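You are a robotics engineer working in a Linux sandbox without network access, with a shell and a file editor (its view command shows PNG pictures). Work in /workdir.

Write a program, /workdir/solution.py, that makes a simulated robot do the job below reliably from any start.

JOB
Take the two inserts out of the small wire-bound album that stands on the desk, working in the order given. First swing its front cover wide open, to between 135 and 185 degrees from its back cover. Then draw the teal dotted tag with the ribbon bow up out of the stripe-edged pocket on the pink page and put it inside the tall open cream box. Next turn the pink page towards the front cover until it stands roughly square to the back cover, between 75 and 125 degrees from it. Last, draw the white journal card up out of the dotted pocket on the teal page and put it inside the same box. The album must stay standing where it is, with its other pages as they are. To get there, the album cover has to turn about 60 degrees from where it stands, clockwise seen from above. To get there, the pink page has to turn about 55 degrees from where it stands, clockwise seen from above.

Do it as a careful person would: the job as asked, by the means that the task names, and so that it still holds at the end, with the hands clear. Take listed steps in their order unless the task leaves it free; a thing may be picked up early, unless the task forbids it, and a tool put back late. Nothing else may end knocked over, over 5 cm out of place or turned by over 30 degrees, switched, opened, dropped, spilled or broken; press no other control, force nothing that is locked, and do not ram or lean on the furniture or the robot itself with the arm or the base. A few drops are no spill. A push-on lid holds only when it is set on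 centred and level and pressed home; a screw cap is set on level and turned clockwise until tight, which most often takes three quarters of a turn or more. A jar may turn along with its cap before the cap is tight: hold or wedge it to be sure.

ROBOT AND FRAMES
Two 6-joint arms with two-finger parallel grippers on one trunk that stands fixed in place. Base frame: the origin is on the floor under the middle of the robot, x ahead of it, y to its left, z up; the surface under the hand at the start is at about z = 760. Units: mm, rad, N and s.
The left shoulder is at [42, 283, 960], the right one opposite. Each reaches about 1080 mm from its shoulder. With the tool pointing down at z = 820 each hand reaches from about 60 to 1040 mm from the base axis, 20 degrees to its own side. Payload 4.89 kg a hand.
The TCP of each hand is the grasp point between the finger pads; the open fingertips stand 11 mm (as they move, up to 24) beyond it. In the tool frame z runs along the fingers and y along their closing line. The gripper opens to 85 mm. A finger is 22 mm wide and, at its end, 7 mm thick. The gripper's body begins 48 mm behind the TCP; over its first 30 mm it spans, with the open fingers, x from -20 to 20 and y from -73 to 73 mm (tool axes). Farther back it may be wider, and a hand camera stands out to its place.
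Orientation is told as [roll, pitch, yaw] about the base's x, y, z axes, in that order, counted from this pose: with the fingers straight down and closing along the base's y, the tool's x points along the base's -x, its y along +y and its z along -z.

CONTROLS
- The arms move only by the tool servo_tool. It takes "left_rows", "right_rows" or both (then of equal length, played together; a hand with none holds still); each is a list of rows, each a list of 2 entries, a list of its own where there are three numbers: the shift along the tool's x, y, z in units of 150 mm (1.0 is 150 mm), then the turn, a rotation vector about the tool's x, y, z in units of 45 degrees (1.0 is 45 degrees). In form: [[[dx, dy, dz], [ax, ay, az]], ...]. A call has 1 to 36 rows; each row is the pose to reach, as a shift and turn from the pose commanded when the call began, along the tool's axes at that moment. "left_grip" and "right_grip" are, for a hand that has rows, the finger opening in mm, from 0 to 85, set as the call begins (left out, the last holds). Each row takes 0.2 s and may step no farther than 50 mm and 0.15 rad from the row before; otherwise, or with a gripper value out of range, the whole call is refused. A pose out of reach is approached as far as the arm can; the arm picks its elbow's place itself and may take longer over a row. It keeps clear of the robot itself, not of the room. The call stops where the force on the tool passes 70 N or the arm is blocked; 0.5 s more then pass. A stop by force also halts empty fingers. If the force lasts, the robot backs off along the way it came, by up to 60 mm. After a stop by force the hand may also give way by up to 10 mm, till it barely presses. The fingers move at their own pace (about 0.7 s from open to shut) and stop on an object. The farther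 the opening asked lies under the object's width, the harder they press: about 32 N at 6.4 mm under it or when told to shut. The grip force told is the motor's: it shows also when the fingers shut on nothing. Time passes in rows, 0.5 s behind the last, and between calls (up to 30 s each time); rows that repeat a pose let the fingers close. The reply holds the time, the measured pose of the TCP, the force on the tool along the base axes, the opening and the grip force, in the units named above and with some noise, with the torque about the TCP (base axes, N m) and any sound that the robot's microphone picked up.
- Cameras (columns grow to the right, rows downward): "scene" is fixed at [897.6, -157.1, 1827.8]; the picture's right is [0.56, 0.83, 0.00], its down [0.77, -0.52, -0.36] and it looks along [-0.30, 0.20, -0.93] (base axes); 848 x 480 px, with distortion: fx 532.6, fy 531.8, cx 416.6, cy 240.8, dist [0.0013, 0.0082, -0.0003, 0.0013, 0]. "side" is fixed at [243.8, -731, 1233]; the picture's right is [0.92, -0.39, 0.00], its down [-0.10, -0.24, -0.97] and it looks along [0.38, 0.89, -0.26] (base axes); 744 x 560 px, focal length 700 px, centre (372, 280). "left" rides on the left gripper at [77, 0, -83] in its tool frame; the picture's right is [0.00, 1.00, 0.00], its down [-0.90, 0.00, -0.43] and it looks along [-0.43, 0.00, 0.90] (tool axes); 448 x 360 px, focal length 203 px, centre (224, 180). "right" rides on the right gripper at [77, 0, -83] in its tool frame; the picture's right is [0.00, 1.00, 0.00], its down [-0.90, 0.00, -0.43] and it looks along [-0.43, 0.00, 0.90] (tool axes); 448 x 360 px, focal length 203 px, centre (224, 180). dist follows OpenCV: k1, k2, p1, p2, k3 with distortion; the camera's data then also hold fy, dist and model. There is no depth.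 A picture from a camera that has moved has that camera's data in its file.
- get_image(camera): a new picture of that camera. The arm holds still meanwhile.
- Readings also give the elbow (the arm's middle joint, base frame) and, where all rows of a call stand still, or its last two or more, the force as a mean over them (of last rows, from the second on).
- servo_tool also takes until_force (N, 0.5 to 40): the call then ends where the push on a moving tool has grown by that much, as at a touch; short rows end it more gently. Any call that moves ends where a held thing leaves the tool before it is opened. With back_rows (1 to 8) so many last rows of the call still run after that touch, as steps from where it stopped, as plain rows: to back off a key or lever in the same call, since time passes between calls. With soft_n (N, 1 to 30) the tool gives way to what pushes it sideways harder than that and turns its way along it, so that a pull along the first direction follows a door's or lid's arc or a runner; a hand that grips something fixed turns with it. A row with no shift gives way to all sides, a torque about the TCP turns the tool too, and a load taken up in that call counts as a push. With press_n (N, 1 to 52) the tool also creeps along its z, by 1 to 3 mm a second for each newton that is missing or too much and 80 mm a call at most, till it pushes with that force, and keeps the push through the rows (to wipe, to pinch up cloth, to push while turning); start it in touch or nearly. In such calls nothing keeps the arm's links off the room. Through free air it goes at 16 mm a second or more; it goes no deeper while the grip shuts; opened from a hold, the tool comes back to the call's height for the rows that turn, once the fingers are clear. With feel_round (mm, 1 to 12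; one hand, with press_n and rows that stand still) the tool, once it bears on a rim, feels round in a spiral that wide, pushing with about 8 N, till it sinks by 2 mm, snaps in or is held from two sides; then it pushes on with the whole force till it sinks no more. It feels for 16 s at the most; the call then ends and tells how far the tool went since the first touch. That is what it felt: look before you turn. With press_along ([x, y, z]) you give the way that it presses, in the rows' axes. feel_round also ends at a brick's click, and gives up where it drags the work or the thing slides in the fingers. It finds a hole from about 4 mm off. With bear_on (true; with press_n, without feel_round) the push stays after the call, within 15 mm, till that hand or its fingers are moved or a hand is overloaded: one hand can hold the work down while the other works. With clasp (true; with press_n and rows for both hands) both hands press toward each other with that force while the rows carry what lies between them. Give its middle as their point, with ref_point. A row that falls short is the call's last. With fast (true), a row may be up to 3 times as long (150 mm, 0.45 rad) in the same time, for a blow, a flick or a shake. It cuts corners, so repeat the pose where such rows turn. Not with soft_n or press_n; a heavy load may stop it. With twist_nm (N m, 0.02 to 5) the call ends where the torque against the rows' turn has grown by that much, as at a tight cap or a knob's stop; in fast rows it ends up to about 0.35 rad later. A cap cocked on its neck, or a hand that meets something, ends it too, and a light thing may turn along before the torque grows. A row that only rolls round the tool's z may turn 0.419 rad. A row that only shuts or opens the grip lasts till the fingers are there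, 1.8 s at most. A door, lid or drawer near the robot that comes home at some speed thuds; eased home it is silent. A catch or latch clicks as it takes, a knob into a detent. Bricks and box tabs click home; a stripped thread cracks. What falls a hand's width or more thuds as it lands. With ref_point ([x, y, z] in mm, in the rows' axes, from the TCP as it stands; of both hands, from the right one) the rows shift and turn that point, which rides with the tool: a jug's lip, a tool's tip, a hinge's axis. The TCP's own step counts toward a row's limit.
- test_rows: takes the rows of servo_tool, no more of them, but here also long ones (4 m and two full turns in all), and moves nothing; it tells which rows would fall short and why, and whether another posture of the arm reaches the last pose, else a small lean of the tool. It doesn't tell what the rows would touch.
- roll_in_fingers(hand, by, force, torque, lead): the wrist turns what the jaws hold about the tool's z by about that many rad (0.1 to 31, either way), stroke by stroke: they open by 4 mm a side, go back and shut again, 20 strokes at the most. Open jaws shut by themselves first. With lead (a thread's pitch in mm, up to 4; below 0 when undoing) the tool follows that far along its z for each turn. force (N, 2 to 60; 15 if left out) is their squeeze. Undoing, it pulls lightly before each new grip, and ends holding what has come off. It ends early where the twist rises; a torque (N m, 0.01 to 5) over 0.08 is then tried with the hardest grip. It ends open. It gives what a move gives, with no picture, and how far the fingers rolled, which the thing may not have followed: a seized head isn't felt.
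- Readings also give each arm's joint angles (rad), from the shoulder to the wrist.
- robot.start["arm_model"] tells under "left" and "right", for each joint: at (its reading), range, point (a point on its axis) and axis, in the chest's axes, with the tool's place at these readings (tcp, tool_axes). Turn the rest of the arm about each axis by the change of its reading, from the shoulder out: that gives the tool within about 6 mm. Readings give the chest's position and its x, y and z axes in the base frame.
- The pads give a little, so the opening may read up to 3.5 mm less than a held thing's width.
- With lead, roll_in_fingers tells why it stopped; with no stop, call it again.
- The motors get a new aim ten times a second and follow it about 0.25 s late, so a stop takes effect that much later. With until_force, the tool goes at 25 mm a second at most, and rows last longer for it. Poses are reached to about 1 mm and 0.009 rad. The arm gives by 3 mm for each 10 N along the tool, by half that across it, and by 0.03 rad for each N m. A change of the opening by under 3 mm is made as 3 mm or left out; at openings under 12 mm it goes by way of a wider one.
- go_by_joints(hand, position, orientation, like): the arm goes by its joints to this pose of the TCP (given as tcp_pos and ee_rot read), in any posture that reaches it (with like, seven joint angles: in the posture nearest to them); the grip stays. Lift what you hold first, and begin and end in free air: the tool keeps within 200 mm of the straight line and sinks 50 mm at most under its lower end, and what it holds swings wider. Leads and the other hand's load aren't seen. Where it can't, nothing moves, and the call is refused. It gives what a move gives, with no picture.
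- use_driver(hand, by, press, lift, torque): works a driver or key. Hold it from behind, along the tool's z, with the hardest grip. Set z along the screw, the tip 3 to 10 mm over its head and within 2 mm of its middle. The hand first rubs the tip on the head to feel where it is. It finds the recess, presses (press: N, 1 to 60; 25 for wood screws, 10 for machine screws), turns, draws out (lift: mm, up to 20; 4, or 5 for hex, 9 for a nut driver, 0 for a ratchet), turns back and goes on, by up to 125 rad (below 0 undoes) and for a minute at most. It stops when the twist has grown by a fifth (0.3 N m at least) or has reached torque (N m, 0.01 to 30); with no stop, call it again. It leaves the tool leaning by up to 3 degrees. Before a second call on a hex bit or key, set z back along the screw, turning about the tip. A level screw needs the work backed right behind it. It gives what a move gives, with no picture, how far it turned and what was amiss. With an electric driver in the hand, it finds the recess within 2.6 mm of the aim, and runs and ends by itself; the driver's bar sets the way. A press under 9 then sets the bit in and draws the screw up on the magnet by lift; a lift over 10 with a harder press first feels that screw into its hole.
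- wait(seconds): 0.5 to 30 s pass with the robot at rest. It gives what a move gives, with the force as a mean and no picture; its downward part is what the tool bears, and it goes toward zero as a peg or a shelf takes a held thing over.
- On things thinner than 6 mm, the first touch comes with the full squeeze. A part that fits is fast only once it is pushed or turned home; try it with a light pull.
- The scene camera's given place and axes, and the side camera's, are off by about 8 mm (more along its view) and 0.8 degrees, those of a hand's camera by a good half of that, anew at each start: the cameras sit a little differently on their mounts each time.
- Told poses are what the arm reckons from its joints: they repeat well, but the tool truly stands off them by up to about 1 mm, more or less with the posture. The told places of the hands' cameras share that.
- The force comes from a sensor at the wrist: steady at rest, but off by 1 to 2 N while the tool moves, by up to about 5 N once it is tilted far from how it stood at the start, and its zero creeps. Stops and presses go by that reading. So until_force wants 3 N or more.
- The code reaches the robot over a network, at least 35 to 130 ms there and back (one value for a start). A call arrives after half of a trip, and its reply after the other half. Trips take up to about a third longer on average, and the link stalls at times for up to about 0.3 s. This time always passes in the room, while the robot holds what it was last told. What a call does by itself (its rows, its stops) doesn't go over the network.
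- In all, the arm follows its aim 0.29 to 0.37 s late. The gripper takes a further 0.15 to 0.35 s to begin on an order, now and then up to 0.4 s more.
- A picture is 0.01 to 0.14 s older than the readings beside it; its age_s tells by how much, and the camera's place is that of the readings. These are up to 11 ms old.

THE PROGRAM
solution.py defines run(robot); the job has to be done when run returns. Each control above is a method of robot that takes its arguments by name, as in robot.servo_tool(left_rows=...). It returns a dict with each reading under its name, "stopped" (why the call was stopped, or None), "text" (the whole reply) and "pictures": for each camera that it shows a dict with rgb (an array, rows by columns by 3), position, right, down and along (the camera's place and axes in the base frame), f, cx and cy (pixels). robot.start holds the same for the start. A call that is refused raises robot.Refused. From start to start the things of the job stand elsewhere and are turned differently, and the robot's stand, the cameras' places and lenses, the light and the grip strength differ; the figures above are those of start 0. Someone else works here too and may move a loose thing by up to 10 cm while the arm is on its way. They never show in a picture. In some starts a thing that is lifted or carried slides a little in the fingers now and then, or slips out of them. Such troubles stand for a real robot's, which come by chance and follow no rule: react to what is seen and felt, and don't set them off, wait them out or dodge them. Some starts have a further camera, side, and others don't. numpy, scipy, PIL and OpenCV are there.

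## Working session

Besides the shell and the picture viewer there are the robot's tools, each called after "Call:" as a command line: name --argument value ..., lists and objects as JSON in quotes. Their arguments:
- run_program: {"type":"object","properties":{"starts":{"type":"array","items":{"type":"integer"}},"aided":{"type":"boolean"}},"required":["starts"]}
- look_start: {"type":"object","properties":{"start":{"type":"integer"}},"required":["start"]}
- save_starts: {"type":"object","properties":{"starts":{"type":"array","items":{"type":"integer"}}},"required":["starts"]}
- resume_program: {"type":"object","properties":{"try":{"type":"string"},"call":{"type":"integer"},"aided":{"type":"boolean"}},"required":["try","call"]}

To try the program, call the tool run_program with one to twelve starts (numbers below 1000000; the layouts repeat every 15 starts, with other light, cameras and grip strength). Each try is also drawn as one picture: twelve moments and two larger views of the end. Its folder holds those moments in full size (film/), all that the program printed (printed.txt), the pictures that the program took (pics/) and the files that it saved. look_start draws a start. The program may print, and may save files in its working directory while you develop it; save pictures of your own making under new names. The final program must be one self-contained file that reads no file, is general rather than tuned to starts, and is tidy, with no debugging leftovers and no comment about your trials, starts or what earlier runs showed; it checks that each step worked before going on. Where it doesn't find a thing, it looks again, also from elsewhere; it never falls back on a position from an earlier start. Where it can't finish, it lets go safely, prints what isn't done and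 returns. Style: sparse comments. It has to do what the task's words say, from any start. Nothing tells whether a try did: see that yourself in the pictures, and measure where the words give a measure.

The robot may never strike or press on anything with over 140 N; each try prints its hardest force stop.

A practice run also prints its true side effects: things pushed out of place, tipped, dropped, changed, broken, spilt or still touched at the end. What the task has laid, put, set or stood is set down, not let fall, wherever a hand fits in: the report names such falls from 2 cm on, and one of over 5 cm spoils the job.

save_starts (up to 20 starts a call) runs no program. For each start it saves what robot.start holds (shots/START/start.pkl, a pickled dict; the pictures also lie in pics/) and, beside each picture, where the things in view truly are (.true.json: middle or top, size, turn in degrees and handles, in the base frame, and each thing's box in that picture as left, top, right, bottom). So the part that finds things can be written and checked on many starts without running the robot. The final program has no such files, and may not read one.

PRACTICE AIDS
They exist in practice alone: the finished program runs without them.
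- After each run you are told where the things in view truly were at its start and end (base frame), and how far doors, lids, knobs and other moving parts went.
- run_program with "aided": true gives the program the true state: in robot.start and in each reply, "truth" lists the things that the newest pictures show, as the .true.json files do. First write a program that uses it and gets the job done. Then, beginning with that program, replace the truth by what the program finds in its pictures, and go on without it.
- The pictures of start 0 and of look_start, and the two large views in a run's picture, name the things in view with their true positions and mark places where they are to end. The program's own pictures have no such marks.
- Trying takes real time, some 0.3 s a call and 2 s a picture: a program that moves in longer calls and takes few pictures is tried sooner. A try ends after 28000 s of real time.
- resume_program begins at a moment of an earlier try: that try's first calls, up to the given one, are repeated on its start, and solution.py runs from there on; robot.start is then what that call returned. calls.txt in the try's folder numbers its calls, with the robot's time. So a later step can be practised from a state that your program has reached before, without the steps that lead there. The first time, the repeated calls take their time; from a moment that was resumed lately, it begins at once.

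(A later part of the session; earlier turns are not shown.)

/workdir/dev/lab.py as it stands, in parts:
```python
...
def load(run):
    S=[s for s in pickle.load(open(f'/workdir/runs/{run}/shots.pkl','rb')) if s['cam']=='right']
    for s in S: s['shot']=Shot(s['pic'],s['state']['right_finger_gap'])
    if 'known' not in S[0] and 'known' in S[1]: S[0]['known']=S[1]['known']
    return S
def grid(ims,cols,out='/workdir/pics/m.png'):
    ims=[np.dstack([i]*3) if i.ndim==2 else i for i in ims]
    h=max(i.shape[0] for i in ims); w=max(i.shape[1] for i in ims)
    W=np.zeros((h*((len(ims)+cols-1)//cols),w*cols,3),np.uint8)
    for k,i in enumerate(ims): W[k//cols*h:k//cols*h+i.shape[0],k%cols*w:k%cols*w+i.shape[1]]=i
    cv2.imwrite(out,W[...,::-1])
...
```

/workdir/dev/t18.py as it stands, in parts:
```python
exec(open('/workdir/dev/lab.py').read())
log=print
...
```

Call:
run_program --starts '[120,122,123,124,126,127,128,129,130,132,133,134]' --aided true

```text
start 120: the program ran to its end; ended at 133 s after 77 calls; force stops 0; side effects: dotted tag was dropped, not set down; dotted tag was let fall 21 cm into its place; picture: runs/051_start120/film.png
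truly, at the start (base frame, mm): album cover middle [826.0, 135.0, 822.0], turned to 100.0 degrees (shut 0.0, open 194.0); dotted tag middle [890.0, 81.0, 840.0], turned -125.0 degrees; photo box middle [521.0, -136.0, 848.0], turned 136.0 degrees; pink page middle [875.0, 56.0, 820.0], turned to 45.0 degrees (shut 0.0, open 186.0); journal card middle [937.0, 1.0, 848.0], turned -86.0 degrees
truly, at the end (base frame, mm): album cover middle [864.0, 210.0, 822.0], turned to 149.1 degrees (shut 0.0, open 194.0); dotted tag middle [492.0, -109.0, 766.0], turned 54.0 degrees; photo box middle [521.0, -136.0, 848.0], turned 136.0 degrees; pink page middle [872.0, 57.0, 820.0], turned to 46.6 degrees (shut 0.0, open 186.0); journal card middle [937.0, 1.0, 848.0], turned -86.0 degrees; scrapbook layout middle [1055.0, -85.0, 913.0], turned -90.0 degrees; teal page middle [937.0, 32.0, 823.0], turned to 6.5 degrees (shut 0.0, open 182.0); gold dotted page middle [946.0, 34.0, 826.0], turned to 3.0 degrees (shut 0.0, open 178.0); scrapbook album middle [944.0, 39.0, 822.0], turned -90.0 degrees; glue stick middle [1160.0, -60.0, 1231.0], turned -90.0 degrees; glue stick cap middle [1160.0, -60.0, 1271.0], turned -90.0 degrees; pencil middle [1150.0, 80.0, 1194.0], turned -84.0 degrees; white paint bottle middle [996.0, -340.0, 810.0], turned -112.0 degrees; buttons drawer middle [1221.0, -152.0, 1109.0], slid to 0.0 (shut 0.0, open 240.0); lid middle [1012.0, -386.0, 856.0], turned -80.0 degrees; brads drawer middle [1221.0, -152.0, 1009.0], slid to -0.0 (shut 0.0, open 240.0)
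truly, parts that move: album cover turns from 0 (shut) to 194 (open) degrees: 100 at the start, 100 to 149.3 on the way, 149.1 at the end; pink page turns from 0 (shut) to 186 (open) degrees: 45 at the start, 44.5 to 46.6 on the way, 46.6 at the end; teal page turns from 0 (shut) to 182 (open) degrees: 6.8 at the start, 6.5 to 6.8 on the way, 6.5 at the end; gold dotted page turns from 0 (shut) to 178 (open) degrees: 3.2 at the start, 3 to 3.2 on the way, 3 at the end; clips drawer slides from 0 (shut) to 240 (open) mm: -0 at the start, -0 to -0 on the way, -0 at the end; gold drawer slides from 0 (shut) to 240 (open) mm: 0 at the start, 0 to 0 on the way, 0 at the end; twine drawer slides from 0 (shut) to 240 (open) mm: 0 at the start, 0 to 0 on the way, 0 at the end; brads drawer slides from 0 (shut) to 240 (open) mm: -0 at the start, -0 to -0 on the way, -0 at the end
drop after 446 of 495
near [ 527. -133.] found (array([ 499.3, -114.2]), np.float64(144.0)) true [492.0, -109.0, 766.0] 54.0 90 box [ 519. -136.]
The tag slipped out of the fingers into the box.
Stopped because test over. Not done: turning the pink page; putting the journal card in the box; checking the leaves at the end.

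start 122: the program ran to its end; ended at 263 s after 119 calls; force stops 0; side effects: none; picture: runs/051_start122/film.png
truly, at the start (base frame, mm): album cover middle [826.0, 135.0, 822.0], turned to 100.0 degrees (shut 0.0, open 194.0); dotted tag middle [890.0, 81.0, 840.0], turned -125.0 degrees; photo box middle [518.0, -291.0, 848.0], turned 124.0 degrees; pink page middle [875.0, 56.0, 820.0], turned to 45.0 degrees (shut 0.0, open 186.0); journal card middle [937.0, 1.0, 848.0], turned -86.0 degrees
truly, at the end (base frame, mm): album cover middle [863.0, 209.0, 822.0], turned to 148.4 degrees (shut 0.0, open 194.0); dotted tag middle [547.0, -270.0, 821.0], turned 130.0 degrees; photo box middle [519.0, -290.0, 848.0], turned 124.0 degrees; pink page middle [871.0, 58.0, 820.0], turned to 47.7 degrees (shut 0.0, open 186.0); journal card middle [937.0, 1.0, 848.0], turned -86.0 degrees; scrapbook layout middle [1055.0, -85.0, 913.0], turned -90.0 degrees; teal page middle [937.0, 32.0, 823.0], turned to 6.5 degrees (shut 0.0, open 182.0); gold dotted page middle [946.0, 34.0, 826.0], turned to 2.9 degrees (shut 0.0, open 178.0); scrapbook album middle [944.0, 39.0, 822.0], turned -90.0 degrees; lid middle [996.0, -340.0, 856.0], turned -112.0 degrees; glue stick middle [1160.0, -60.0, 1231.0], turned -90.0 degrees; pencil middle [1150.0, 80.0, 1194.0], turned -84.0 degrees; white paint bottle middle [996.0, -340.0, 810.0], turned -112.0 degrees; buttons drawer middle [1221.0, -152.0, 1109.0], slid to 0.0 (shut 0.0, open 240.0); lid middle [1012.0, -386.0, 856.0], turned -80.0 degrees; brads drawer middle [1221.0, -152.0, 1009.0], slid to -0.0 (shut 0.0, open 240.0)
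truly, parts that move: album cover turns from 0 (shut) to 194 (open) degrees: 100 at the start, 100 to 148.5 on the way, 148.4 at the end; pink page turns from 0 (shut) to 186 (open) degrees: 45 at the start, 44.8 to 47.7 on the way, 47.7 at the end; teal page turns from 0 (shut) to 182 (open) degrees: 6.8 at the start, 6.5 to 6.8 on the way, 6.5 at the end; gold dotted page turns from 0 (shut) to 178 (open) degrees: 3.2 at the start, 2.9 to 3.2 on the way, 2.9 at the end; clips drawer slides from 0 (shut) to 240 (open) mm: -0 at the start, -0 to -0 on the way, -0 at the end; gold drawer slides from 0 (shut) to 240 (open) mm: 0 at the start, 0 to 0 on the way, 0 at the end; twine drawer slides from 0 (shut) to 240 (open) mm: 0 at the start, 0 to 0 on the way, 0 at the end; brads drawer slides from 0 (shut) to 240 (open) mm: -0 at the start, -0 to -0 on the way, -0 at the end
drop after 249 of 593
near [732. -94.] found (array([ 740.8, -133.8]), np.float64(38.0)) true [733.0, -141.0, 761.0] -51.0 89 box [ 517. -292.]
The tag left the fingers early, inside the box.
Stopped because test over. Not done: turning the pink page; putting the journal card in the box; checking the leaves at the end.

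start 123: the program ran to its end; ended at 122 s after 69 calls; force stops 0; side effects: none; picture: runs/051_start123/film.png
truly, at the start (base frame, mm): album cover middle [776.0, 135.0, 822.0], turned to 100.0 degrees (shut 0.0, open 194.0); dotted tag middle [840.0, 80.0, 840.0], turned -125.0 degrees; photo box middle [626.0, -67.0, 848.0], turned 155.0 degrees; pink page middle [825.0, 55.0, 820.0], turned to 45.0 degrees (shut 0.0, open 186.0); journal card middle [887.0, 1.0, 848.0], turned -86.0 degrees; lamp shade middle [900.0, 434.0, 1289.0], turned to 0.0 degrees (shut 0.0, open 360.0); metal table lamp middle [900.0, 434.0, 1081.0], turned -90.0 degrees
truly, at the end (base frame, mm): album cover middle [812.0, 209.0, 822.0], turned to 148.6 degrees (shut 0.0, open 194.0); dotted tag middle [851.0, 97.0, 905.0], turned -124.0 degrees; photo box middle [581.0, -33.0, 848.0], turned 156.0 degrees; pink page middle [824.0, 55.0, 820.0], turned to 45.1 degrees (shut 0.0, open 186.0); journal card middle [889.0, 1.0, 848.0], turned -85.0 degrees; teal page middle [888.0, 32.0, 823.0], turned to 5.8 degrees (shut 0.0, open 182.0); gold dotted page middle [896.0, 34.0, 826.0], turned to 2.4 degrees (shut 0.0, open 178.0); lamp shade middle [900.0, 434.0, 1289.0], turned to 0.0 degrees (shut 0.0, open 360.0); scrapbook album middle [894.0, 38.0, 822.0], turned -90.0 degrees; metal table lamp middle [900.0, 434.0, 1081.0], turned -90.0 degrees
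truly, parts that move: album cover turns from 0 (shut) to 194 (open) degrees: 100 at the start, 100 to 148.6 on the way, 148.6 at the end; pink page turns from 0 (shut) to 186 (open) degrees: 45 at the start, 43 to 46.1 on the way, 45.1 at the end; lamp shade turns from 0 (shut) to 360 (open) degrees: 0 at the start, 0 to 0 on the way, 0 at the end; teal page turns from 0 (shut) to 182 (open) degrees: 6.8 at the start, 5.8 to 6.8 on the way, 5.8 at the end; gold dotted page turns from 0 (shut) to 178 (open) degrees: 3.2 at the start, 2.4 to 3.2 on the way, 2.4 at the end; gold drawer slides from 0 (shut) to 240 (open) mm: 0 at the start, 0 to 0 on the way, 0 at the end; buttons drawer slides from 0 (shut) to 240 (open) mm: 0 at the start, 0 to 0 on the way, 0 at the end; clips drawer slides from 0 (shut) to 240 (open) mm: -0 at the start, -0 to -0 on the way, -0 at the end
drop after 0 of 338
near [825.  57.] found None true [851.0, 97.0, 905.0] -124.0 43 box [626. -67.]
Stopped because the tag fell out of the fingers and was not found. Not done: putting the tag in the box; turning the pink page; putting the journal card in the box; checking the leaves at the end.

start 124: the program ran to its end; ended at 139 s after 76 calls; force stops 0; side effects: dotted tag was dropped, not set down; dotted tag was let fall 24 cm into its place; picture: runs/051_start124/film.png
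truly, at the start (base frame, mm): album cover middle [826.0, 85.0, 822.0], turned to 100.0 degrees (shut 0.0, open 194.0); dotted tag middle [890.0, 30.0, 840.0], turned -125.0 degrees; photo box middle [582.0, -358.0, 848.0], turned 38.0 degrees; pink page middle [875.0, 5.0, 820.0], turned to 45.0 degrees (shut 0.0, open 186.0); journal card middle [937.0, -49.0, 848.0], turned -86.0 degrees; lamp shade middle [950.0, 384.0, 1289.0], turned to 0.0 degrees (shut 0.0, open 360.0); metal table lamp middle [950.0, 384.0, 1081.0], turned -90.0 degrees
truly, at the end (base frame, mm): album cover middle [863.0, 159.0, 822.0], turned to 148.3 degrees (shut 0.0, open 194.0); dotted tag middle [769.0, -184.0, 761.0], turned -17.0 degrees; photo box middle [582.0, -358.0, 848.0], turned 38.0 degrees; pink page middle [872.0, 7.0, 820.0], turned to 47.0 degrees (shut 0.0, open 186.0); journal card middle [937.0, -49.0, 848.0], turned -86.0 degrees
truly, parts that move: album cover turns from 0 (shut) to 194 (open) degrees: 100 at the start, 100 to 148.4 on the way, 148.3 at the end; pink page turns from 0 (shut) to 186 (open) degrees: 45 at the start, 45 to 47 on the way, 47 at the end; lamp shade turns from 0 (shut) to 360 (open) degrees: 0 at the start, 0 to 0 on the way, 0 at the end; teal page turns from 0 (shut) to 182 (open) degrees: 6.8 at the start, 6.6 to 6.8 on the way, 6.6 at the end; gold dotted page turns from 0 (shut) to 178 (open) degrees: 3.2 at the start, 3 to 3.2 on the way, 3 at the end; clips drawer slides from 0 (shut) to 240 (open) mm: -0 at the start, -0 to -0 on the way, -0 at the end; gold drawer slides from 0 (shut) to 240 (open) mm: 0 at the start, 0 to 0 on the way, 0 at the end; twine drawer slides from 0 (shut) to 240 (open) mm: 0 at the start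, 0 to 0 on the way, 0 at the end
drop after 195 of 574
near [620. -38.] found None true [769.0, -184.0, 761.0] -17.0 89 box [ 582. -358.]
Stopped because the tag fell out of the fingers and was not found. Not done: putting the tag in the box; turning the pink page; putting the journal card in the box; checking the leaves at the end.

start 126: the program ran to its end; ended at 139 s after 81 calls; force stops 0; side effects: dotted tag was dropped, not set down; dotted tag was let fall 16 cm into its place; picture: runs/051_start126/film.png
truly, at the start (base frame, mm): album cover middle [826.0, 185.0, 822.0], turned to 100.0 degrees (shut 0.0, open 194.0); dotted tag middle [890.0, 131.0, 840.0], turned -125.0 degrees; photo box middle [574.0, -240.0, 848.0], turned -4.0 degrees; pink page middle [875.0, 106.0, 820.0], turned to 45.0 degrees (shut 0.0, open 186.0); journal card middle [937.0, 51.0, 848.0], turned -86.0 degrees; lamp shade middle [950.0, 484.0, 1289.0], turned to 0.0 degrees (shut 0.0, open 360.0)
truly, at the end (base frame, mm): album cover middle [862.0, 259.0, 822.0], turned to 148.0 degrees (shut 0.0, open 194.0); dotted tag middle [684.0, -186.0, 883.0], turned -92.0 degrees; photo box middle [574.0, -240.0, 848.0], turned -4.0 degrees; pink page middle [874.0, 105.0, 820.0], turned to 45.4 degrees (shut 0.0, open 186.0); journal card middle [938.0, 51.0, 848.0], turned -85.0 degrees; scrapbook layout middle [1055.0, -35.0, 913.0], turned -90.0 degrees; teal page middle [937.0, 82.0, 823.0], turned to 6.2 degrees (shut 0.0, open 182.0); gold dotted page middle [946.0, 84.0, 826.0], turned to 2.6 degrees (shut 0.0, open 178.0); scrapbook album middle [944.0, 88.0, 822.0], turned -90.0 degrees; lid middle [996.0, -290.0, 856.0], turned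 -112.0 degrees; glue stick middle [1160.0, -10.0, 1231.0], turned -90.0 degrees; glue stick cap middle [1160.0, -10.0, 1271.0], turned -90.0 degrees; pencil middle [1150.0, 130.0, 1194.0], turned -84.0 degrees; white paint bottle middle [996.0, -290.0, 810.0], turned -112.0 degrees; lid middle [1012.0, -336.0, 856.0], turned -80.0 degrees; buttons drawer middle [1221.0, -102.0, 1109.0], slid to 0.0 (shut 0.0, open 240.0)
truly, parts that move: album cover turns from 0 (shut) to 194 (open) degrees: 100 at the start, 100 to 148.4 on the way, 148 at the end; pink page turns from 0 (shut) to 186 (open) degrees: 45 at the start, 44.5 to 46.8 on the way, 45.4 at the end; lamp shade turns from 0 (shut) to 360 (open) degrees: 0 at the start, 0 to 0 on the way, 0 at the end; teal page turns from 0 (shut) to 182 (open) degrees: 6.8 at the start, 6.2 to 6.8 on the way, 6.2 at the end; gold dotted page turns from 0 (shut) to 178 (open) degrees: 3.2 at the start, 2.6 to 3.2 on the way, 2.6 at the end; clips drawer slides from 0 (shut) to 240 (open) mm: -0 at the start, -0 to -0 on the way, -0 at the end; gold drawer slides from 0 (shut) to 240 (open) mm: 0 at the start, 0 to 0 on the way, 0 at the end; twine drawer slides from 0 (shut) to 240 (open) mm: 0 at the start, 0 to 0 on the way, 0 at the end
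drop after 449 of 562
near [ 620. -286.] found None true [684.0, -186.0, 883.0] -92.0 12 box [ 573. -239.]
The tag slipped out of the fingers into the box.
Stopped because test over. Not done: turning the pink page; putting the journal card in the box; checking the leaves at the end.

start 127: the program ran to its end; ended at 180 s after 98 calls; force stops 0; side effects: dotted tag was let fall 3 cm into its place; picture: runs/051_start127/film.png
truly, at the start (base frame, mm): album cover middle [776.0, 135.0, 822.0], turned to 100.0 degrees (shut 0.0, open 194.0); dotted tag middle [840.0, 81.0, 840.0], turned -125.0 degrees; photo box middle [461.0, -75.0, 848.0], turned 89.0 degrees; pink page middle [825.0, 56.0, 820.0], turned to 45.0 degrees (shut 0.0, open 186.0); journal card middle [887.0, 1.0, 848.0], turned -86.0 degrees
truly, at the end (base frame, mm): album cover middle [814.0, 210.0, 822.0], turned to 149.4 degrees (shut 0.0, open 194.0); dotted tag middle [459.0, -75.0, 766.0], turned -91.0 degrees; photo box middle [461.0, -75.0, 848.0], turned 89.0 degrees; pink page middle [831.0, 51.0, 820.0], turned to 39.8 degrees (shut 0.0, open 186.0); journal card middle [888.0, 1.0, 848.0], turned -86.0 degrees; scrapbook layout middle [1005.0, -85.0, 913.0], turned -90.0 degrees; teal page middle [887.0, 32.0, 823.0], turned to 6.4 degrees (shut 0.0, open 182.0); gold dotted page middle [896.0, 34.0, 826.0], turned to 2.7 degrees (shut 0.0, open 178.0); scrapbook album middle [894.0, 38.0, 822.0], turned -90.0 degrees; lid middle [946.0, -340.0, 856.0], turned -112.0 degrees; pencil middle [1100.0, 80.0, 1194.0], turned -84.0 degrees; white paint bottle middle [946.0, -340.0, 810.0], turned -112.0 degrees; buttons drawer middle [1171.0,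 -152.0, 1109.0], slid to 0.0 (shut 0.0, open 240.0); lid middle [962.0, -386.0, 856.0], turned -80.0 degrees; brads drawer middle [1171.0, -152.0, 1009.0], slid to -0.0 (shut 0.0, open 240.0); gold drawer middle [1171.0, 11.0, 1109.0], slid to 0.0 (shut 0.0, open 240.0)
truly, parts that move: album cover turns from 0 (shut) to 194 (open) degrees: 100 at the start, 100 to 149.6 on the way, 149.4 at the end; pink page turns from 0 (shut) to 186 (open) degrees: 45 at the start, 39.8 to 47.1 on the way, 39.8 at the end; teal page turns from 0 (shut) to 182 (open) degrees: 6.8 at the start, 6.4 to 6.8 on the way, 6.4 at the end; gold dotted page turns from 0 (shut) to 178 (open) degrees: 3.2 at the start, 2.7 to 3.2 on the way, 2.7 at the end; gold drawer slides from 0 (shut) to 240 (open) mm: 0 at the start, 0 to 0 on the way, 0 at the end; buttons drawer slides from 0 (shut) to 240 (open) mm: 0 at the start, 0 to 0 on the way, 0 at the end; clips drawer slides from 0 (shut) to 240 (open) mm: -0 at the start, -0 to -0 on the way, -0 at the end; brads drawer slides from 0 (shut) to 240 (open) mm: -0 at the start, -0 to -0 on the way, -0 at the end
drop after 312 of 480
near [607. -68.] found (array([696.8, -21.7]), np.float64(21.0)) true [706.0, -16.0, 762.0] -68.0 90 box [461. -77.]
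Stopped because test over. Not done: turning the pink page; putting the journal card in the box; checking the leaves at the end.

start 128: the program ran to its end; ended at 169 s after 91 calls; force stops 0; side effects: none; picture: runs/051_start128/film.png
truly, at the start (base frame, mm): album cover middle [776.0, 185.0, 822.0], turned to 100.0 degrees (shut 0.0, open 194.0); dotted tag middle [840.0, 131.0, 840.0], turned -125.0 degrees; photo box middle [640.0, -17.0, 848.0], turned -49.0 degrees; pink page middle [825.0, 106.0, 820.0], turned to 45.0 degrees (shut 0.0, open 186.0); journal card middle [887.0, 51.0, 848.0], turned -86.0 degrees
truly, at the end (base frame, mm): album cover middle [812.0, 258.0, 822.0], turned to 147.4 degrees (shut 0.0, open 194.0); dotted tag middle [690.0, 99.0, 761.0], turned -127.0 degrees; photo box middle [640.0, -17.0, 848.0], turned -49.0 degrees; pink page middle [822.0, 107.0, 820.0], turned to 46.9 degrees (shut 0.0, open 186.0); journal card middle [888.0, 51.0, 848.0], turned -86.0 degrees; scrapbook layout middle [1005.0, -35.0, 913.0], turned -90.0 degrees; teal page middle [887.0, 82.0, 823.0], turned to 6.5 degrees (shut 0.0, open 182.0); gold dotted page middle [896.0, 84.0, 826.0], turned to 2.9 degrees (shut 0.0, open 178.0); scrapbook album middle [894.0, 89.0, 822.0], turned -90.0 degrees; lid middle [946.0, -290.0, 856.0], turned -112.0 degrees; glue stick middle [1110.0, -10.0, 1231.0], turned -90.0 degrees; glue stick cap middle [1110.0, -10.0, 1271.0], turned -90.0 degrees; pencil middle [1100.0, 130.0, 1194.0], turned -84.0 degrees; white paint bottle middle [946.0, -290.0, 810.0], turned -112.0 degrees; buttons drawer middle [1171.0, -102.0, 1109.0], slid to 0.0 (shut 0.0, open 240.0);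 lid middle [962.0, -336.0, 856.0], turned -80.0 degrees
truly, parts that move: album cover turns from 0 (shut) to 194 (open) degrees: 100 at the start, 100 to 147.5 on the way, 147.4 at the end; pink page turns from 0 (shut) to 186 (open) degrees: 45 at the start, 44.7 to 47.1 on the way, 46.9 at the end; lamp shade turns from 0 (shut) to 360 (open) degrees: 0 at the start, 0 to 0 on the way, 0 at the end; teal page turns from 0 (shut) to 182 (open) degrees: 6.8 at the start, 6.5 to 6.8 on the way, 6.5 at the end; gold dotted page turns from 0 (shut) to 178 (open) degrees: 3.2 at the start, 2.9 to 3.2 on the way, 2.9 at the end; buttons drawer slides from 0 (shut) to 240 (open) mm: 0 at the start, 0 to 0 on the way, 0 at the end; gold drawer slides from 0 (shut) to 240 (open) mm: 0 at the start, 0 to 0 on the way, 0 at the end; clips drawer slides from 0 (shut) to 240 (open) mm: -0 at the start, -0 to -0 on the way, -0 at the end
drop after 157 of 327
near [621. -38.] found None true [690.0, 99.0, 761.0] -127.0 89 box [640. -20.]
The tag slipped out of the fingers into the box.
Stopped because test over. Not done: turning the pink page; putting the journal card in the box; checking the leaves at the end.

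start 129: the program ran to its end; ended at 184 s after 92 calls; force stops 0; side effects: dotted tag was dropped, not set down; dotted tag was let fall 28 cm into its place; picture: runs/051_start129/film.png
truly, at the start (base frame, mm): album cover middle [776.0, 85.0, 822.0], turned to 100.0 degrees (shut 0.0, open 194.0); dotted tag middle [840.0, 30.0, 840.0], turned -125.0 degrees; photo box middle [534.0, -546.0, 848.0], turned 120.0 degrees; pink page middle [825.0, 5.0, 820.0], turned to 45.0 degrees (shut 0.0, open 186.0); journal card middle [887.0, -49.0, 848.0], turned -86.0 degrees
truly, at the end (base frame, mm): album cover middle [813.0, 159.0, 822.0], turned to 148.8 degrees (shut 0.0, open 194.0); dotted tag middle [538.0, -318.0, 761.0], turned -124.0 degrees; photo box middle [534.0, -546.0, 848.0], turned 120.0 degrees; pink page middle [821.0, 7.0, 820.0], turned to 47.4 degrees (shut 0.0, open 186.0); journal card middle [887.0, -49.0, 848.0], turned -86.0 degrees; lamp shade middle [900.0, 384.0, 1289.0], turned to 0.0 degrees (shut 0.0, open 360.0); metal table lamp middle [900.0, 384.0, 1081.0], turned -90.0 degrees; teal page middle [887.0, -18.0, 823.0], turned to 6.4 degrees (shut 0.0, open 182.0)
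truly, parts that move: album cover turns from 0 (shut) to 194 (open) degrees: 100 at the start, 100 to 148.8 on the way, 148.8 at the end; pink page turns from 0 (shut) to 186 (open) degrees: 45 at the start, 45 to 47.4 on the way, 47.4 at the end; lamp shade turns from 0 (shut) to 360 (open) degrees: 0 at the start, 0 to 0 on the way, 0 at the end; teal page turns from 0 (shut) to 182 (open) degrees: 6.8 at the start, 6.4 to 6.8 on the way, 6.4 at the end; gold dotted page turns from 0 (shut) to 178 (open) degrees: 3.2 at the start, 2.8 to 3.2 on the way, 2.8 at the end; gold drawer slides from 0 (shut) to 240 (open) mm: 0 at the start, 0 to 0 on the way, 0 at the end; clips drawer slides from 0 (shut) to 240 (open) mm: -0 at the start, -0 to -0 on the way, -0 at the end; twine drawer slides from 0 (shut) to 240 (open) mm: 0 at the start, 0 to 0 on the way, 0 at the end
drop after 492 of 735
Stopped because the box was not found. Not done: putting the tag in the box; turning the pink page; putting the journal card in the box; checking the leaves at the end.

start 130: the program ran to its end; ended at 217 s after 106 calls; force stops 0; side effects: dotted tag was let fall 4 cm into its place; picture: runs/051_start130/film.png
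truly, at the start (base frame, mm): album cover middle [876.0, 135.0, 822.0], turned to 100.0 degrees (shut 0.0, open 194.0); dotted tag middle [940.0, 80.0, 840.0], turned -125.0 degrees; photo box middle [557.0, -216.0, 848.0], turned 68.0 degrees; pink page middle [925.0, 55.0, 820.0], turned to 45.0 degrees (shut 0.0, open 186.0); journal card middle [987.0, 1.0, 848.0], turned -86.0 degrees
truly, at the end (base frame, mm): album cover middle [915.0, 211.0, 822.0], turned to 150.7 degrees (shut 0.0, open 194.0); dotted tag middle [551.0, -221.0, 766.0], turned 74.0 degrees; photo box middle [557.0, -216.0, 848.0], turned 68.0 degrees; pink page middle [922.0, 56.0, 820.0], turned to 46.4 degrees (shut 0.0, open 186.0); journal card middle [987.0, 1.0, 848.0], turned -86.0 degrees; scrapbook layout middle [1105.0, -85.0, 913.0], turned -90.0 degrees; teal page middle [987.0, 32.0, 823.0], turned to 6.4 degrees (shut 0.0, open 182.0); gold dotted page middle [995.0, 34.0, 826.0], turned to 2.9 degrees (shut 0.0, open 178.0); scrapbook album middle [994.0, 38.0, 822.0], turned -90.0 degrees; lid middle [1046.0, -340.0, 856.0], turned -112.0 degrees; glue stick middle [1210.0, -60.0, 1231.0], turned -90.0 degrees; blank chipboard tag middle [838.0, -390.0, 764.0], turned -87.0 degrees; white paint bottle middle [1046.0, -340.0, 810.0], turned -112.0 degrees; lid middle [1062.0, -386.0, 856.0], turned -80.0 degrees; glue stick cap middle [1210.0, -60.0, 1271.0], turned -90.0 degrees; pencil middle [1200.0, 80.0, 1194.0], turned -84.0 degrees
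truly, parts that move: album cover turns from 0 (shut) to 194 (open) degrees: 100 at the start, 100 to 150.7 on the way, 150.7 at the end; pink page turns from 0 (shut) to 186 (open) degrees: 45 at the start, 44.8 to 46.4 on the way, 46.4 at the end; teal page turns from 0 (shut) to 182 (open) degrees: 6.8 at the start, 6.4 to 6.8 on the way, 6.4 at the end; gold dotted page turns from 0 (shut) to 178 (open) degrees: 3.2 at the start, 2.9 to 3.2 on the way, 2.9 at the end; clips drawer slides from 0 (shut) to 240 (open) mm: -0 at the start, -0 to -0 on the way, -0 at the end; gold drawer slides from 0 (shut) to 240 (open) mm: 0 at the start, 0 to 0 on the way, 0 at the end; twine drawer slides from 0 (shut) to 240 (open) mm: 0 at the start, 0 to 0 on the way, 0 at the end; brads drawer slides from 0 (shut) to 240 (open) mm: -0 at the start, -0 to -0 on the way, -0 at the end
drop after 296 of 559
near [ 748. -185.] found (array([ 783.6, -240.1]), np.float64(107.5)) true [786.0, -250.0, 761.0] 18.0 89 box [ 556. -218.]
near [ 686. -231.] found (array([ 754.1, -253.7]), np.float64(134.0)) true [761.0, -261.0, 762.0] -135.0 90 box [ 558. -218.]
Stopped because test over. Not done: turning the pink page; putting the journal card in the box; checking the leaves at the end.

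start 132: the program ran to its end; ended at 346 s after 152 calls; force stops 0; side effects: none; picture: runs/051_start132/film.png
truly, at the start (base frame, mm): album cover middle [826.0, 135.0, 822.0], turned to 100.0 degrees (shut 0.0, open 194.0); dotted tag middle [890.0, 81.0, 840.0], turned -125.0 degrees; photo box middle [520.0, -195.0, 848.0], turned 138.0 degrees; pink page middle [875.0, 56.0, 820.0], turned to 45.0 degrees (shut 0.0, open 186.0); journal card middle [937.0, 1.0, 848.0], turned -86.0 degrees
truly, at the end (base frame, mm): album cover middle [864.0, 210.0, 822.0], turned to 149.3 degrees (shut 0.0, open 194.0); dotted tag middle [659.0, -40.0, 761.0], turned -125.0 degrees; photo box middle [518.0, -195.0, 848.0], turned 139.0 degrees; pink page middle [873.0, 57.0, 820.0], turned to 46.4 degrees (shut 0.0, open 186.0); journal card middle [938.0, 1.0, 848.0], turned -86.0 degrees
truly, parts that move: album cover turns from 0 (shut) to 194 (open) degrees: 100 at the start, 100 to 149.4 on the way, 149.3 at the end; pink page turns from 0 (shut) to 186 (open) degrees: 45 at the start, 44.8 to 46.9 on the way, 46.4 at the end; teal page turns from 0 (shut) to 182 (open) degrees: 6.8 at the start, 6.4 to 6.8 on the way, 6.4 at the end; gold dotted page turns from 0 (shut) to 178 (open) degrees: 3.2 at the start, 2.8 to 3.2 on the way, 2.8 at the end; clips drawer slides from 0 (shut) to 240 (open) mm: -0 at the start, -0 to -0 on the way, -0 at the end; gold drawer slides from 0 (shut) to 240 (open) mm: 0 at the start, 0 to 0 on the way, 0 at the end; twine drawer slides from 0 (shut) to 240 (open) mm: 0 at the start, 0 to 0 on the way, 0 at the end; brads drawer slides from 0 (shut) to 240 (open) mm: -0 at the start, -0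 to -0 on the way, -0 at the end
drop after 367 of 540
near [622. -38.] found (array([617., -97.]), np.float64(174.5)) true [606.0, -97.0, 761.0] -96.0 89 box [ 518. -194.]
near [ 631. -122.] found (array([ 622.2, -117.1]), np.float64(147.0)) true [614.0, -112.0, 761.0] -124.0 89 box [ 517. -195.]
near [662. -48.] found (array([662.2      , -47.8179677]), np.float64(146.0)) true [654.0, -43.0, 761.0] -124.0 89 box [ 517. -195.]
near [662. -48.] found (array([662.2      , -47.8179677]), np.float64(146.0)) true [654.0, -43.0, 761.0] -124.0 89 box [ 517. -195.]
near [662. -48.] found (array([662.2      , -46.8179677]), np.float64(146.5)) true [654.0, -43.0, 761.0] -124.0 89 box [ 517. -195.]
near [662. -47.] found (array([662.2      , -47.8179677]), np.float64(145.5)) true [654.0, -43.0, 761.0] -124.0 89 box [ 517. -195.]
near [662. -48.] found (array([664.2      , -46.8179677]), np.float64(145.5)) true [657.0, -42.0, 761.0] -124.0 89 box [ 517. -195.]
near [664. -47.] found (array([664.2      , -46.8179677]), np.float64(145.5)) true [657.0, -42.0, 761.0] -124.0 89 box [ 517. -195.]
Stopped because the tag could not be taken off the desk. Not done: putting the tag in the box; turning the pink page; putting the journal card in the box; checking the leaves at the end.

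start 133: the program ran to its end; ended at 293 s after 128 calls; force stops 0; side effects: none; picture: runs/051_start133/film.png
truly, at the start (base frame, mm): album cover middle [876.0, 135.0, 822.0], turned to 100.0 degrees (shut 0.0, open 194.0); dotted tag middle [940.0, 81.0, 840.0], turned -125.0 degrees; photo box middle [563.0, -116.0, 848.0], turned 82.0 degrees; pink page middle [925.0, 56.0, 820.0], turned to 45.0 degrees (shut 0.0, open 186.0); journal card middle [987.0, 1.0, 848.0], turned -86.0 degrees
truly, at the end (base frame, mm): album cover middle [912.0, 208.0, 822.0], turned to 147.7 degrees (shut 0.0, open 194.0); dotted tag middle [535.0, -113.0, 816.0], turned -98.0 degrees; photo box middle [563.0, -116.0, 848.0], turned 82.0 degrees; pink page middle [920.0, 58.0, 820.0], turned to 48.2 degrees (shut 0.0, open 186.0); journal card middle [987.0, 1.0, 848.0], turned -86.0 degrees; scrapbook layout middle [1105.0, -85.0, 913.0], turned -90.0 degrees; teal page middle [987.0, 32.0, 823.0], turned to 6.5 degrees (shut 0.0, open 182.0); gold dotted page middle [996.0, 34.0, 826.0], turned to 3.0 degrees (shut 0.0, open 178.0); scrapbook album middle [994.0, 38.0, 822.0], turned -90.0 degrees; blank chipboard tag middle [838.0, -390.0, 764.0], turned -87.0 degrees; pencil middle [1200.0, 80.0, 1194.0], turned -84.0 degrees
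truly, parts that move: album cover turns from 0 (shut) to 194 (open) degrees: 100 at the start, 100 to 147.9 on the way, 147.7 at the end; pink page turns from 0 (shut) to 186 (open) degrees: 45 at the start, 45 to 48.2 on the way, 48.2 at the end; teal page turns from 0 (shut) to 182 (open) degrees: 6.8 at the start, 6.5 to 6.8 on the way, 6.5 at the end; gold dotted page turns from 0 (shut) to 178 (open) degrees: 3.2 at the start, 3 to 3.2 on the way, 3 at the end; clips drawer slides from 0 (shut) to 240 (open) mm: -0 at the start, -0 to -0 on the way, -0 at the end; gold drawer slides from 0 (shut) to 240 (open) mm: 0 at the start, 0 to 0 on the way, 0 at the end; twine drawer slides from 0 (shut) to 240 (open) mm: 0 at the start, 0 to 0 on the way, 0 at the end; yellow drawer slides from 0 (shut) to 240 (open) mm: 0 at the start, 0 to 0 on the way, 0 at the end
drop after 293 of 497
near [ 715. -111.] found (array([ 719.3, -121.9]), np.float64(31.0)) true [711.0, -126.0, 761.0] -58.0 89 box [ 561. -118.]
near [ 789. -162.] found (array([ 787.5820323, -159.9      ]), np.float64(31.0)) true [779.0, -164.0, 761.0] -58.0 89 box [ 561. -118.]
near [ 788. -160.] found (array([ 789.5820323, -159.9      ]), np.float64(29.0)) true [780.0, -164.0, 761.0] -60.0 89 box [ 561. -118.]
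near [ 790. -160.] found (array([ 791.5820323, -159.9      ]), np.float64(28.0)) true [783.0, -163.0, 761.0] -62.0 89 box [ 561. -118.]
Stopped because test over. Not done: turning the pink page; putting the journal card in the box; checking the leaves at the end.

start 134: the program ran to its end; ended at 185 s after 94 calls; force stops 0; side effects: dotted tag was let fall 5 cm into its place; picture: runs/051_start134/film.png
truly, at the start (base frame, mm): album cover middle [876.0, 135.0, 822.0], turned to 100.0 degrees (shut 0.0, open 194.0); dotted tag middle [940.0, 81.0, 840.0], turned -125.0 degrees; photo box middle [540.0, -431.0, 848.0], turned 95.0 degrees; pink page middle [925.0, 56.0, 820.0], turned to 45.0 degrees (shut 0.0, open 186.0); journal card middle [987.0, 1.0, 848.0], turned -86.0 degrees
truly, at the end (base frame, mm): album cover middle [913.0, 210.0, 822.0], turned to 148.9 degrees (shut 0.0, open 194.0); dotted tag middle [537.0, -436.0, 766.0], turned 100.0 degrees; photo box middle [540.0, -432.0, 848.0], turned 95.0 degrees; pink page middle [922.0, 57.0, 820.0], turned to 46.4 degrees (shut 0.0, open 186.0); journal card middle [987.0, 1.0, 848.0], turned -86.0 degrees; scrapbook layout middle [1105.0, -85.0, 913.0], turned -90.0 degrees; teal page middle [986.0, 32.0, 823.0], turned to 6.6 degrees (shut 0.0, open 182.0); gold dotted page middle [995.0, 34.0, 826.0], turned to 3.0 degrees (shut 0.0, open 178.0); scrapbook album middle [994.0, 39.0, 822.0], turned -90.0 degrees; lid middle [1046.0, -340.0, 856.0], turned -112.0 degrees; glue stick middle [1210.0, -60.0, 1231.0], turned -90.0 degrees; white paint bottle middle [1046.0, -340.0, 810.0], turned -112.0 degrees; blank chipboard tag middle [838.0, -390.0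, 764.0], turned -87.0 degrees; glue stick cap middle [1210.0, -60.0, 1271.0], turned -90.0 degrees; lid middle [1062.0, -386.0, 856.0], turned -80.0 degrees; pencil middle [1200.0, 80.0, 1194.0], turned -84.0 degrees
truly, parts that move: album cover turns from 0 (shut) to 194 (open) degrees: 100 at the start, 100 to 148.9 on the way, 148.9 at the end; pink page turns from 0 (shut) to 186 (open) degrees: 45 at the start, 45 to 46.5 on the way, 46.4 at the end; teal page turns from 0 (shut) to 182 (open) degrees: 6.8 at the start, 6.6 to 6.8 on the way, 6.6 at the end; gold dotted page turns from 0 (shut) to 178 (open) degrees: 3.2 at the start, 3 to 3.2 on the way, 3 at the end; clips drawer slides from 0 (shut) to 240 (open) mm: -0 at the start, -0 to -0 on the way, -0 at the end; gold drawer slides from 0 (shut) to 240 (open) mm: 0 at the start, 0 to 0 on the way, 0 at the end; twine drawer slides from 0 (shut) to 240 (open) mm: 0 at the start, 0 to 0 on the way, 0 at the end; brads drawer slides from 0 (shut) to 240 (open) mm: -0 at the start, -0 to -0 on the way, -0 at the end
drop after 484 of 722
near [ 706. -367.] found (array([ 780.8, -259.3]), np.float64(53.5)) true [787.0, -250.0, 762.0] -36.0 90 box [ 539. -433.]
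Stopped because test over. Not done: turning the pink page; putting the journal card in the box; checking the leaves at the end.
```

```bash
cd /workdir && for s in 122 127 130 132 133 134 129; do echo == $s; awk '/slide tag lifted/{c++} c>=2' runs/051_start$s/log.txt | grep -v "album t\|alberr\|rough\|fine\|boxerr\|^floor" | sed 's/   slide tag//' | cut -c1-125 | tail -n +3 | head -24; done
```

```text
== 122
 check t 92.5 [-16.  -1.  76.] foot 985.0 tilt 1 z 1121.0 gap 3.7 [-0.2, -2.5, 0.3] 
room 9.9 roll -0.38
rect 936.0 [ 517. -292.] 124.5 0.29 0.31
 check t 98.6 [-66. -12. 353.] foot 758.0 tilt 89 z 1117.7 gap 0.0 [0.9, -0.3, 0.2] 
rect 763.0 [ 740.8 -133.8] 38.0 0.55 0.6
rect 763.0 [ 740.8 -133.8] 38.0 0.55 0.6
edge pose [ 740.8 -133.8] 38.0 lean 10 clear 21 roll -0.5
desk [0.6 0.7 0.2]
 edges t 139.1 [-26.  -0.  22.] foot 758.0 tilt 89 z 777.7 gap 70.4 [-0.1, -1.5, 4.7] 
 raised t 144.0 [-25.   0.  22.] foot 878.0 tilt 89 z 897.9 gap 70.4 [0.3, -1.2, -0.1] 
 check t 146.0 [-25.   0.  21.] foot 1058.0 tilt 89 z 1077.4 gap 70.4 [1.2, -1.3, 0.0] 
room 4.2 roll 2.48
rect 936.0 [ 517. -289.] 123.5 0.49 0.49
 check t 152.6 [-25.   0.  22.] foot 978.0 tilt 57 z 1043.7 gap 70.4 [1.0, -1.6, -0.2] 
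room 4.2 roll -0.5
 check t 168.6 [-20.   0.  35.] foot 763.0 tilt 33 z 858.2 gap 70.4 [0.5, 0.7, 1.1] row 27 : the force on the tool changed 
early touch [ -0.6   0.4 212.3]
 check t 171.3 [-19.   0.  35.] foot 948.0 tilt 33 z 1043.9 gap 70.4 [0.7, 0.4, -0.3] 
room 4.2 roll -0.5
rect 936.0 [ 517. -290.] 124.0 0.51 0.55
 check t 172.9 [-19.   0.  36.] foot 948.0 tilt 32 z 1043.2 gap 70.4 [0.5, -0.2, 0.0] 
room 4.2 roll 2.5
 check t 188.8 [-18.  -0.  36.] foot 763.0 tilt 30 z 860.5 gap 70.4 [0.5, -1.7, 0.1] row 27 : the force on the tool changed 
early touch [2.000e-01 1.100e+00 2.127e+02]
== 127
 check t 93.7 [-17.  -0.  75.] foot 984.0 tilt 1 z 1120.3 gap 3.3 [0.2, 0.5, 0.4] 
room 9.9 roll 0.35
rect 936.0 [461. -77.] 89.5 0.58 0.56
 check t 100.6 [-266.   71.  247.] foot 760.0 tilt 90 z 1114.4 gap 0.0 [1.1, 0.7, 0.4] 
rect 763.0 [699.8 -21.7] 21.5 0.25 0.28
rect 763.0 [696.8 -20.7] 21.5 0.51 0.55
rect 763.0 [696.8 -21.7] 21.0 0.52 0.59
edge pose [696.8 -21.7] 21.0 lean 10 clear 10 roll 0.01
desk [-0.2  0.4  0.7]
 edges t 141.8 [-46.   1.  25.] foot 760.0 tilt 90 z 778.8 gap 70.0 [1.0, -1.3, 5.2] 
 raised t 146.7 [-47.   1.  26.] foot 878.0 tilt 90 z 897.1 gap 70.0 [0.8, -0.2, 0.5] 
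 check t 148.8 [-46.   1.  25.] foot 1059.0 tilt 90 z 1078.1 gap 70.0 [0.9, 0.7, 0.5] 
room 4.3 roll 0.39
rect 936.0 [462. -77.] 89.5 0.58 0.57
 check t 150.7 [-46.   1.  25.] foot 968.0 tilt 122 z 1044.6 gap 70.0 [0.9, 0.9, -0.8] 
room 4.3 roll 0.39
 check t 164.7 [-46.   1.  22.] foot 763.0 tilt 118 z 832.5 gap 69.5 [0.8, -0.3, -0.4] 
== 130
 check t 95.0 [-18.  -1.  74.] foot 983.0 tilt 1 z 1119.3 gap 3.2 [1.0, 1.0, -1.0] 
room 9.9 roll 0.4
rect 936.0 [ 556. -218.] 68.0 0.57 0.64
 check t 100.5 [-207.   18.  296.] foot 758.0 tilt 89 z 1114.4 gap 0.0 [0.5, 0.4, -0.3] 
rect 763.0 [ 783.6 -240.1] 109.0 0.45 0.52
rect 763.0 [ 783.6 -240.1] 107.5 0.55 0.6
edge pose [ 783.6 -240.1] 107.5 lean 20 clear 24 roll 1.49
desk [ 0.4  0.5 -0. ]
 edges t 138.4 [-44.   0.  35.] foot 758.0 tilt 89 z 779.2 gap 69.9 [-0.6, 0.2, 3.5] 
 raised t 143.3 [-43.  -0.  36.] foot 877.0 tilt 90 z 897.8 gap 70.5 [-0.8, -0.4, 0.1] 
 check t 145.4 [-43.   1.  36.] foot 1059.0 tilt 90 z 1079.6 gap 70.5 [-1.6, -0.3, -0.1] 
room 8.0 roll 0.46
rect 936.0 [ 558. -218.] 67.5 0.34 0.4
 check t 147.2 [-100.   64.  290.] foot 760.0 tilt 90 z 1064.6 gap 67.2 [-1.1, 0.2, 0.9] 
rect 763.0 [ 755.1 -253.7] 134.0 0.42 0.53
rect 763.0 [ 754.1 -253.7] 134.0 0.52 0.59
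edge pose [ 754.1 -253.7] 134.0 lean 20 clear 125 roll -2.44
desk [-0.2  0.3 -0. ]
 edges t 173.4 [-24.   0.  27.] foot 760.0 tilt 90 z 779.2 gap 69.9 [-0.5, -0.2, 4.5] 
 raised t 178.2 [-25.   0.  28.] foot 878.0 tilt 90 z 897.6 gap 69.9 [0.5, 0.2, -0.6] 
 check t 180.3 [-24.  -0.  28.] foot 1061.0 tilt 90 z 1080.7 gap 69.9 [0.2, 0.6, -0.4] 
room 8.5 roll 0.47
rect 936.0 [ 556. -217.] 67.0 0.58 0.59
 check t 185.4 [-25.   0.  28.] foot 979.0 tilt 52 z 1054.3 gap 69.9 [0.6, 0.2, 0.3] 
== 132
 check t 89.0 [-18.   1.  74.] foot 984.0 tilt 1 z 1120.0 gap 3.2 [-0.6, 0.6, -1.0] 
room 9.9 roll 2.36
rect 936.0 [ 518. -192.] 138.0 0.22 0.24
rect 936.0 [ 518. -194.] 138.0 0.58 0.59
 check t 101.5 [-23. -24. 428.] foot 758.0 tilt 89 z 1186.0 gap 0.0 [0.0, 0.0, 0.4] 
rect 763.0 [616. -98.] 174.5 0.55 0.6
rect 763.0 [617. -97.] 174.5 0.54 0.61
edge pose [617. -97.] 174.5 lean 20 clear 32 roll -2.82
desk [-0.1 -1.  -0.1]
 edges t 146.3 [-44.  -0.  35.] foot 758.0 tilt 89 z 779.0 gap 70.5 [0.1, -0.5, 7.6] 
 raised t 151.2 [-24.  -0.  62.] foot 812.0 tilt 122 z 897.1 gap 70.5 [-0.2, -0.1, -0.5] 
 check t 153.3 [-24.  -0.  62.] foot 995.0 tilt 122 z 1081.1 gap 69.7 [-0.4, 0.2, -0.1] 
room 8.2 roll 2.47
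rect 936.0 [ 517. -195.] 137.5 0.47 0.51
 check t 155.3 [ 56. -45. 308.] foot 758.0 tilt 89 z 1076.5 gap 61.3 [-0.1, 0.2, -0.5] 
rect 763.0 [ 622.2 -117.1] 145.5 0.55 0.6
rect 763.0 [ 622.2 -117.1] 147.0 0.55 0.61
drag [ 622. -117.  763.] [662. -48. 763.] room 24 lean -0.87
rect 763.0 [662.2       -47.8179677] 145.0 0.38 0.45
rect 763.0 [662.2       -47.8179677] 146.0 0.54 0.6
edge pose [662.2       -47.8179677] 146.0 lean 20 clear 11 roll 1.09
rect 763.0 [662.2       -48.8179677] 145.0 0.37 0.44
rect 763.0 [662.2       -47.8179677] 146.0 0.55 0.61
edge pose [662.2       -47.8179677] 146.0 lean 20 clear 11 roll 1.09
== 133
 check t 93.1 [-19.  -2.  78.] foot 980.0 tilt 2 z 1120.4 gap 3.1 [-0.6, 0.0, -1.1] 
room 9.9 roll 0.36
rect 936.0 [ 561. -118.] 82.0 0.53 0.55
 check t 99.7 [-148.   22.  323.] foot 758.0 tilt 89 z 1116.2 gap 0.0 [-1.1, -0.2, 0.9] 
rect 763.0 [ 721.3 -119.9] 31.5 0.31 0.34
rect 763.0 [ 720.3 -120.9] 32.0 0.4 0.44
rect 763.0 [ 719.3 -121.9] 31.0 0.54 0.6
drag [ 719. -122.  763.] [ 789. -162.  763.] room 25 lean -1.0
rect 763.0 [ 787.5820323 -159.9      ] 31.0 0.33 0.37
rect 763.0 [ 787.5820323 -159.9      ] 31.0 0.54 0.6
edge pose [ 787.5820323 -159.9      ] 31.0 lean 20 clear 34 roll 2.84
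desk [ 0.1 -0.2 -0.1]
 edges t 182.0 [-43.   0.  34.] foot 758.0 tilt 89 z 778.5 gap 70.4 [-0.2, 0.1, 4.4] 
 raised t 184.0 [-28.  -1.  71.] foot 758.0 tilt 89 z 817.8 gap 67.3 [-0.4, -0.2, 0.6] row 8 : the held thing left the tool; 
rect 763.0 [ 789.5820323 -159.9      ] 29.0 0.34 0.39
rect 763.0 [ 789.5820323 -159.9      ] 29.0 0.55 0.59
edge pose [ 789.5820323 -159.9      ] 29.0 lean 10 clear 42 roll 2.84
desk [ 0.4 -0.3 -0.3]
 edges t 218.8 [-47.  -1.  25.] foot 758.0 tilt 89 z 777.6 gap 70.4 [0.1, -0.3, 4.0] 
 raised t 221.1 [-35.  -1.  69.] foot 758.0 tilt 89 z 822.9 gap 67.3 [-0.3, 0.3, 0.1] row 9 : the held thing left the tool; t
rect 763.0 [ 790.5820323 -158.9      ] 28.5 0.33 0.38
rect 763.0 [ 791.5820323 -159.9      ] 28.0 0.55 0.6
edge pose [ 791.5820323 -159.9      ] 28.0 lean 10 clear 20 roll -0.35
desk [ 0.2 -0.4 -0.3]
== 134
 check t 90.1 [-17.  -0.  76.] foot 984.0 tilt 1 z 1121.0 gap 3.1 [1.9, 1.4, 1.9] 
room 9.9 roll -0.23
rect 936.0 [ 539. -433.] 94.5 0.52 0.54
 check t 97.1 [-203.  168.  275.] foot 760.0 tilt 90 z 1115.5 gap 0.0 [0.9, -0.5, -1.2] 
rect 763.0 [ 781.8 -260.3] 55.0 0.28 0.33
rect 763.0 [ 780.8 -260.3] 54.5 0.49 0.53
rect 763.0 [ 780.8 -259.3] 53.5 0.49 0.56
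edge pose [ 780.8 -259.3] 53.5 lean 20 clear 66 roll 2.4
desk [0.5 0.5 0.2]
 edges t 141.2 [-24.  -1.  27.] foot 760.0 tilt 90 z 779.6 gap 69.8 [0.0, 0.8, 2.2] 
 raised t 146.1 [-24.  -0.  28.] foot 878.0 tilt 90 z 898.1 gap 69.8 [-0.4, -1.0, -2.3] 
 check t 148.4 [-24.   1.  27.] foot 1061.0 tilt 90 z 1080.7 gap 69.8 [0.2, -0.7, -2.4] 
room 8.4 roll -0.34
rect 936.0 [ 539. -433.] 94.5 0.55 0.57
 check t 153.0 [-24.   0.  28.] foot 981.0 tilt 52 z 1056.0 gap 69.8 [0.9, -0.4, -1.3] 
room 8.4 roll -0.34
 check t 166.2 [-22.   1.  32.] foot 765.0 tilt 44 z 849.3 gap 69.8 [0.8, -0.2, -1.6] row 9 : the force on the tool changed b
== 129
room 9.9 roll 1.83
 check t 109.3 [-18.   0.  74.] foot 984.0 tilt 1 z 1119.5 gap 3.2 [2.4, -0.2, -2.4] 
room 9.9 roll 1.83
rect 936.0 [ 666. -511.] 124.0 0.23 0.16
rect 936.0 [865. 145.] 45.5 0.3 0.26
rect 936.0 [848. 156.] 50.0 0.26 0.2
rect 936.0 [877. 189.] 63.5 0.26 0.21
rect 936.0 [867. 185.] 60.0 0.27 0.2
rect 936.0 [ 831. -551.] 91.0 0.27 0.23
```

```bash
cd /workdir && python - <<'E'
exec(open('dev/lab.py').read())
ims=[]
for r,idx in (('122',[-6,-5]),('132',[-9,-1]),('124',[-4,-2]),('128',[-4,-3]),('129',[-7,-6,-5,-1])):
    S=load('051_start'+r)
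    for i in idx:
        im=S[i]['pic']['rgb'].copy(); cv2.putText(im,r+' '+S[i]['tag'],(5,15),0,0.5,(255,255,0)); ims.append(im)
grid(ims,4)
E
```

```text
(no output)
```

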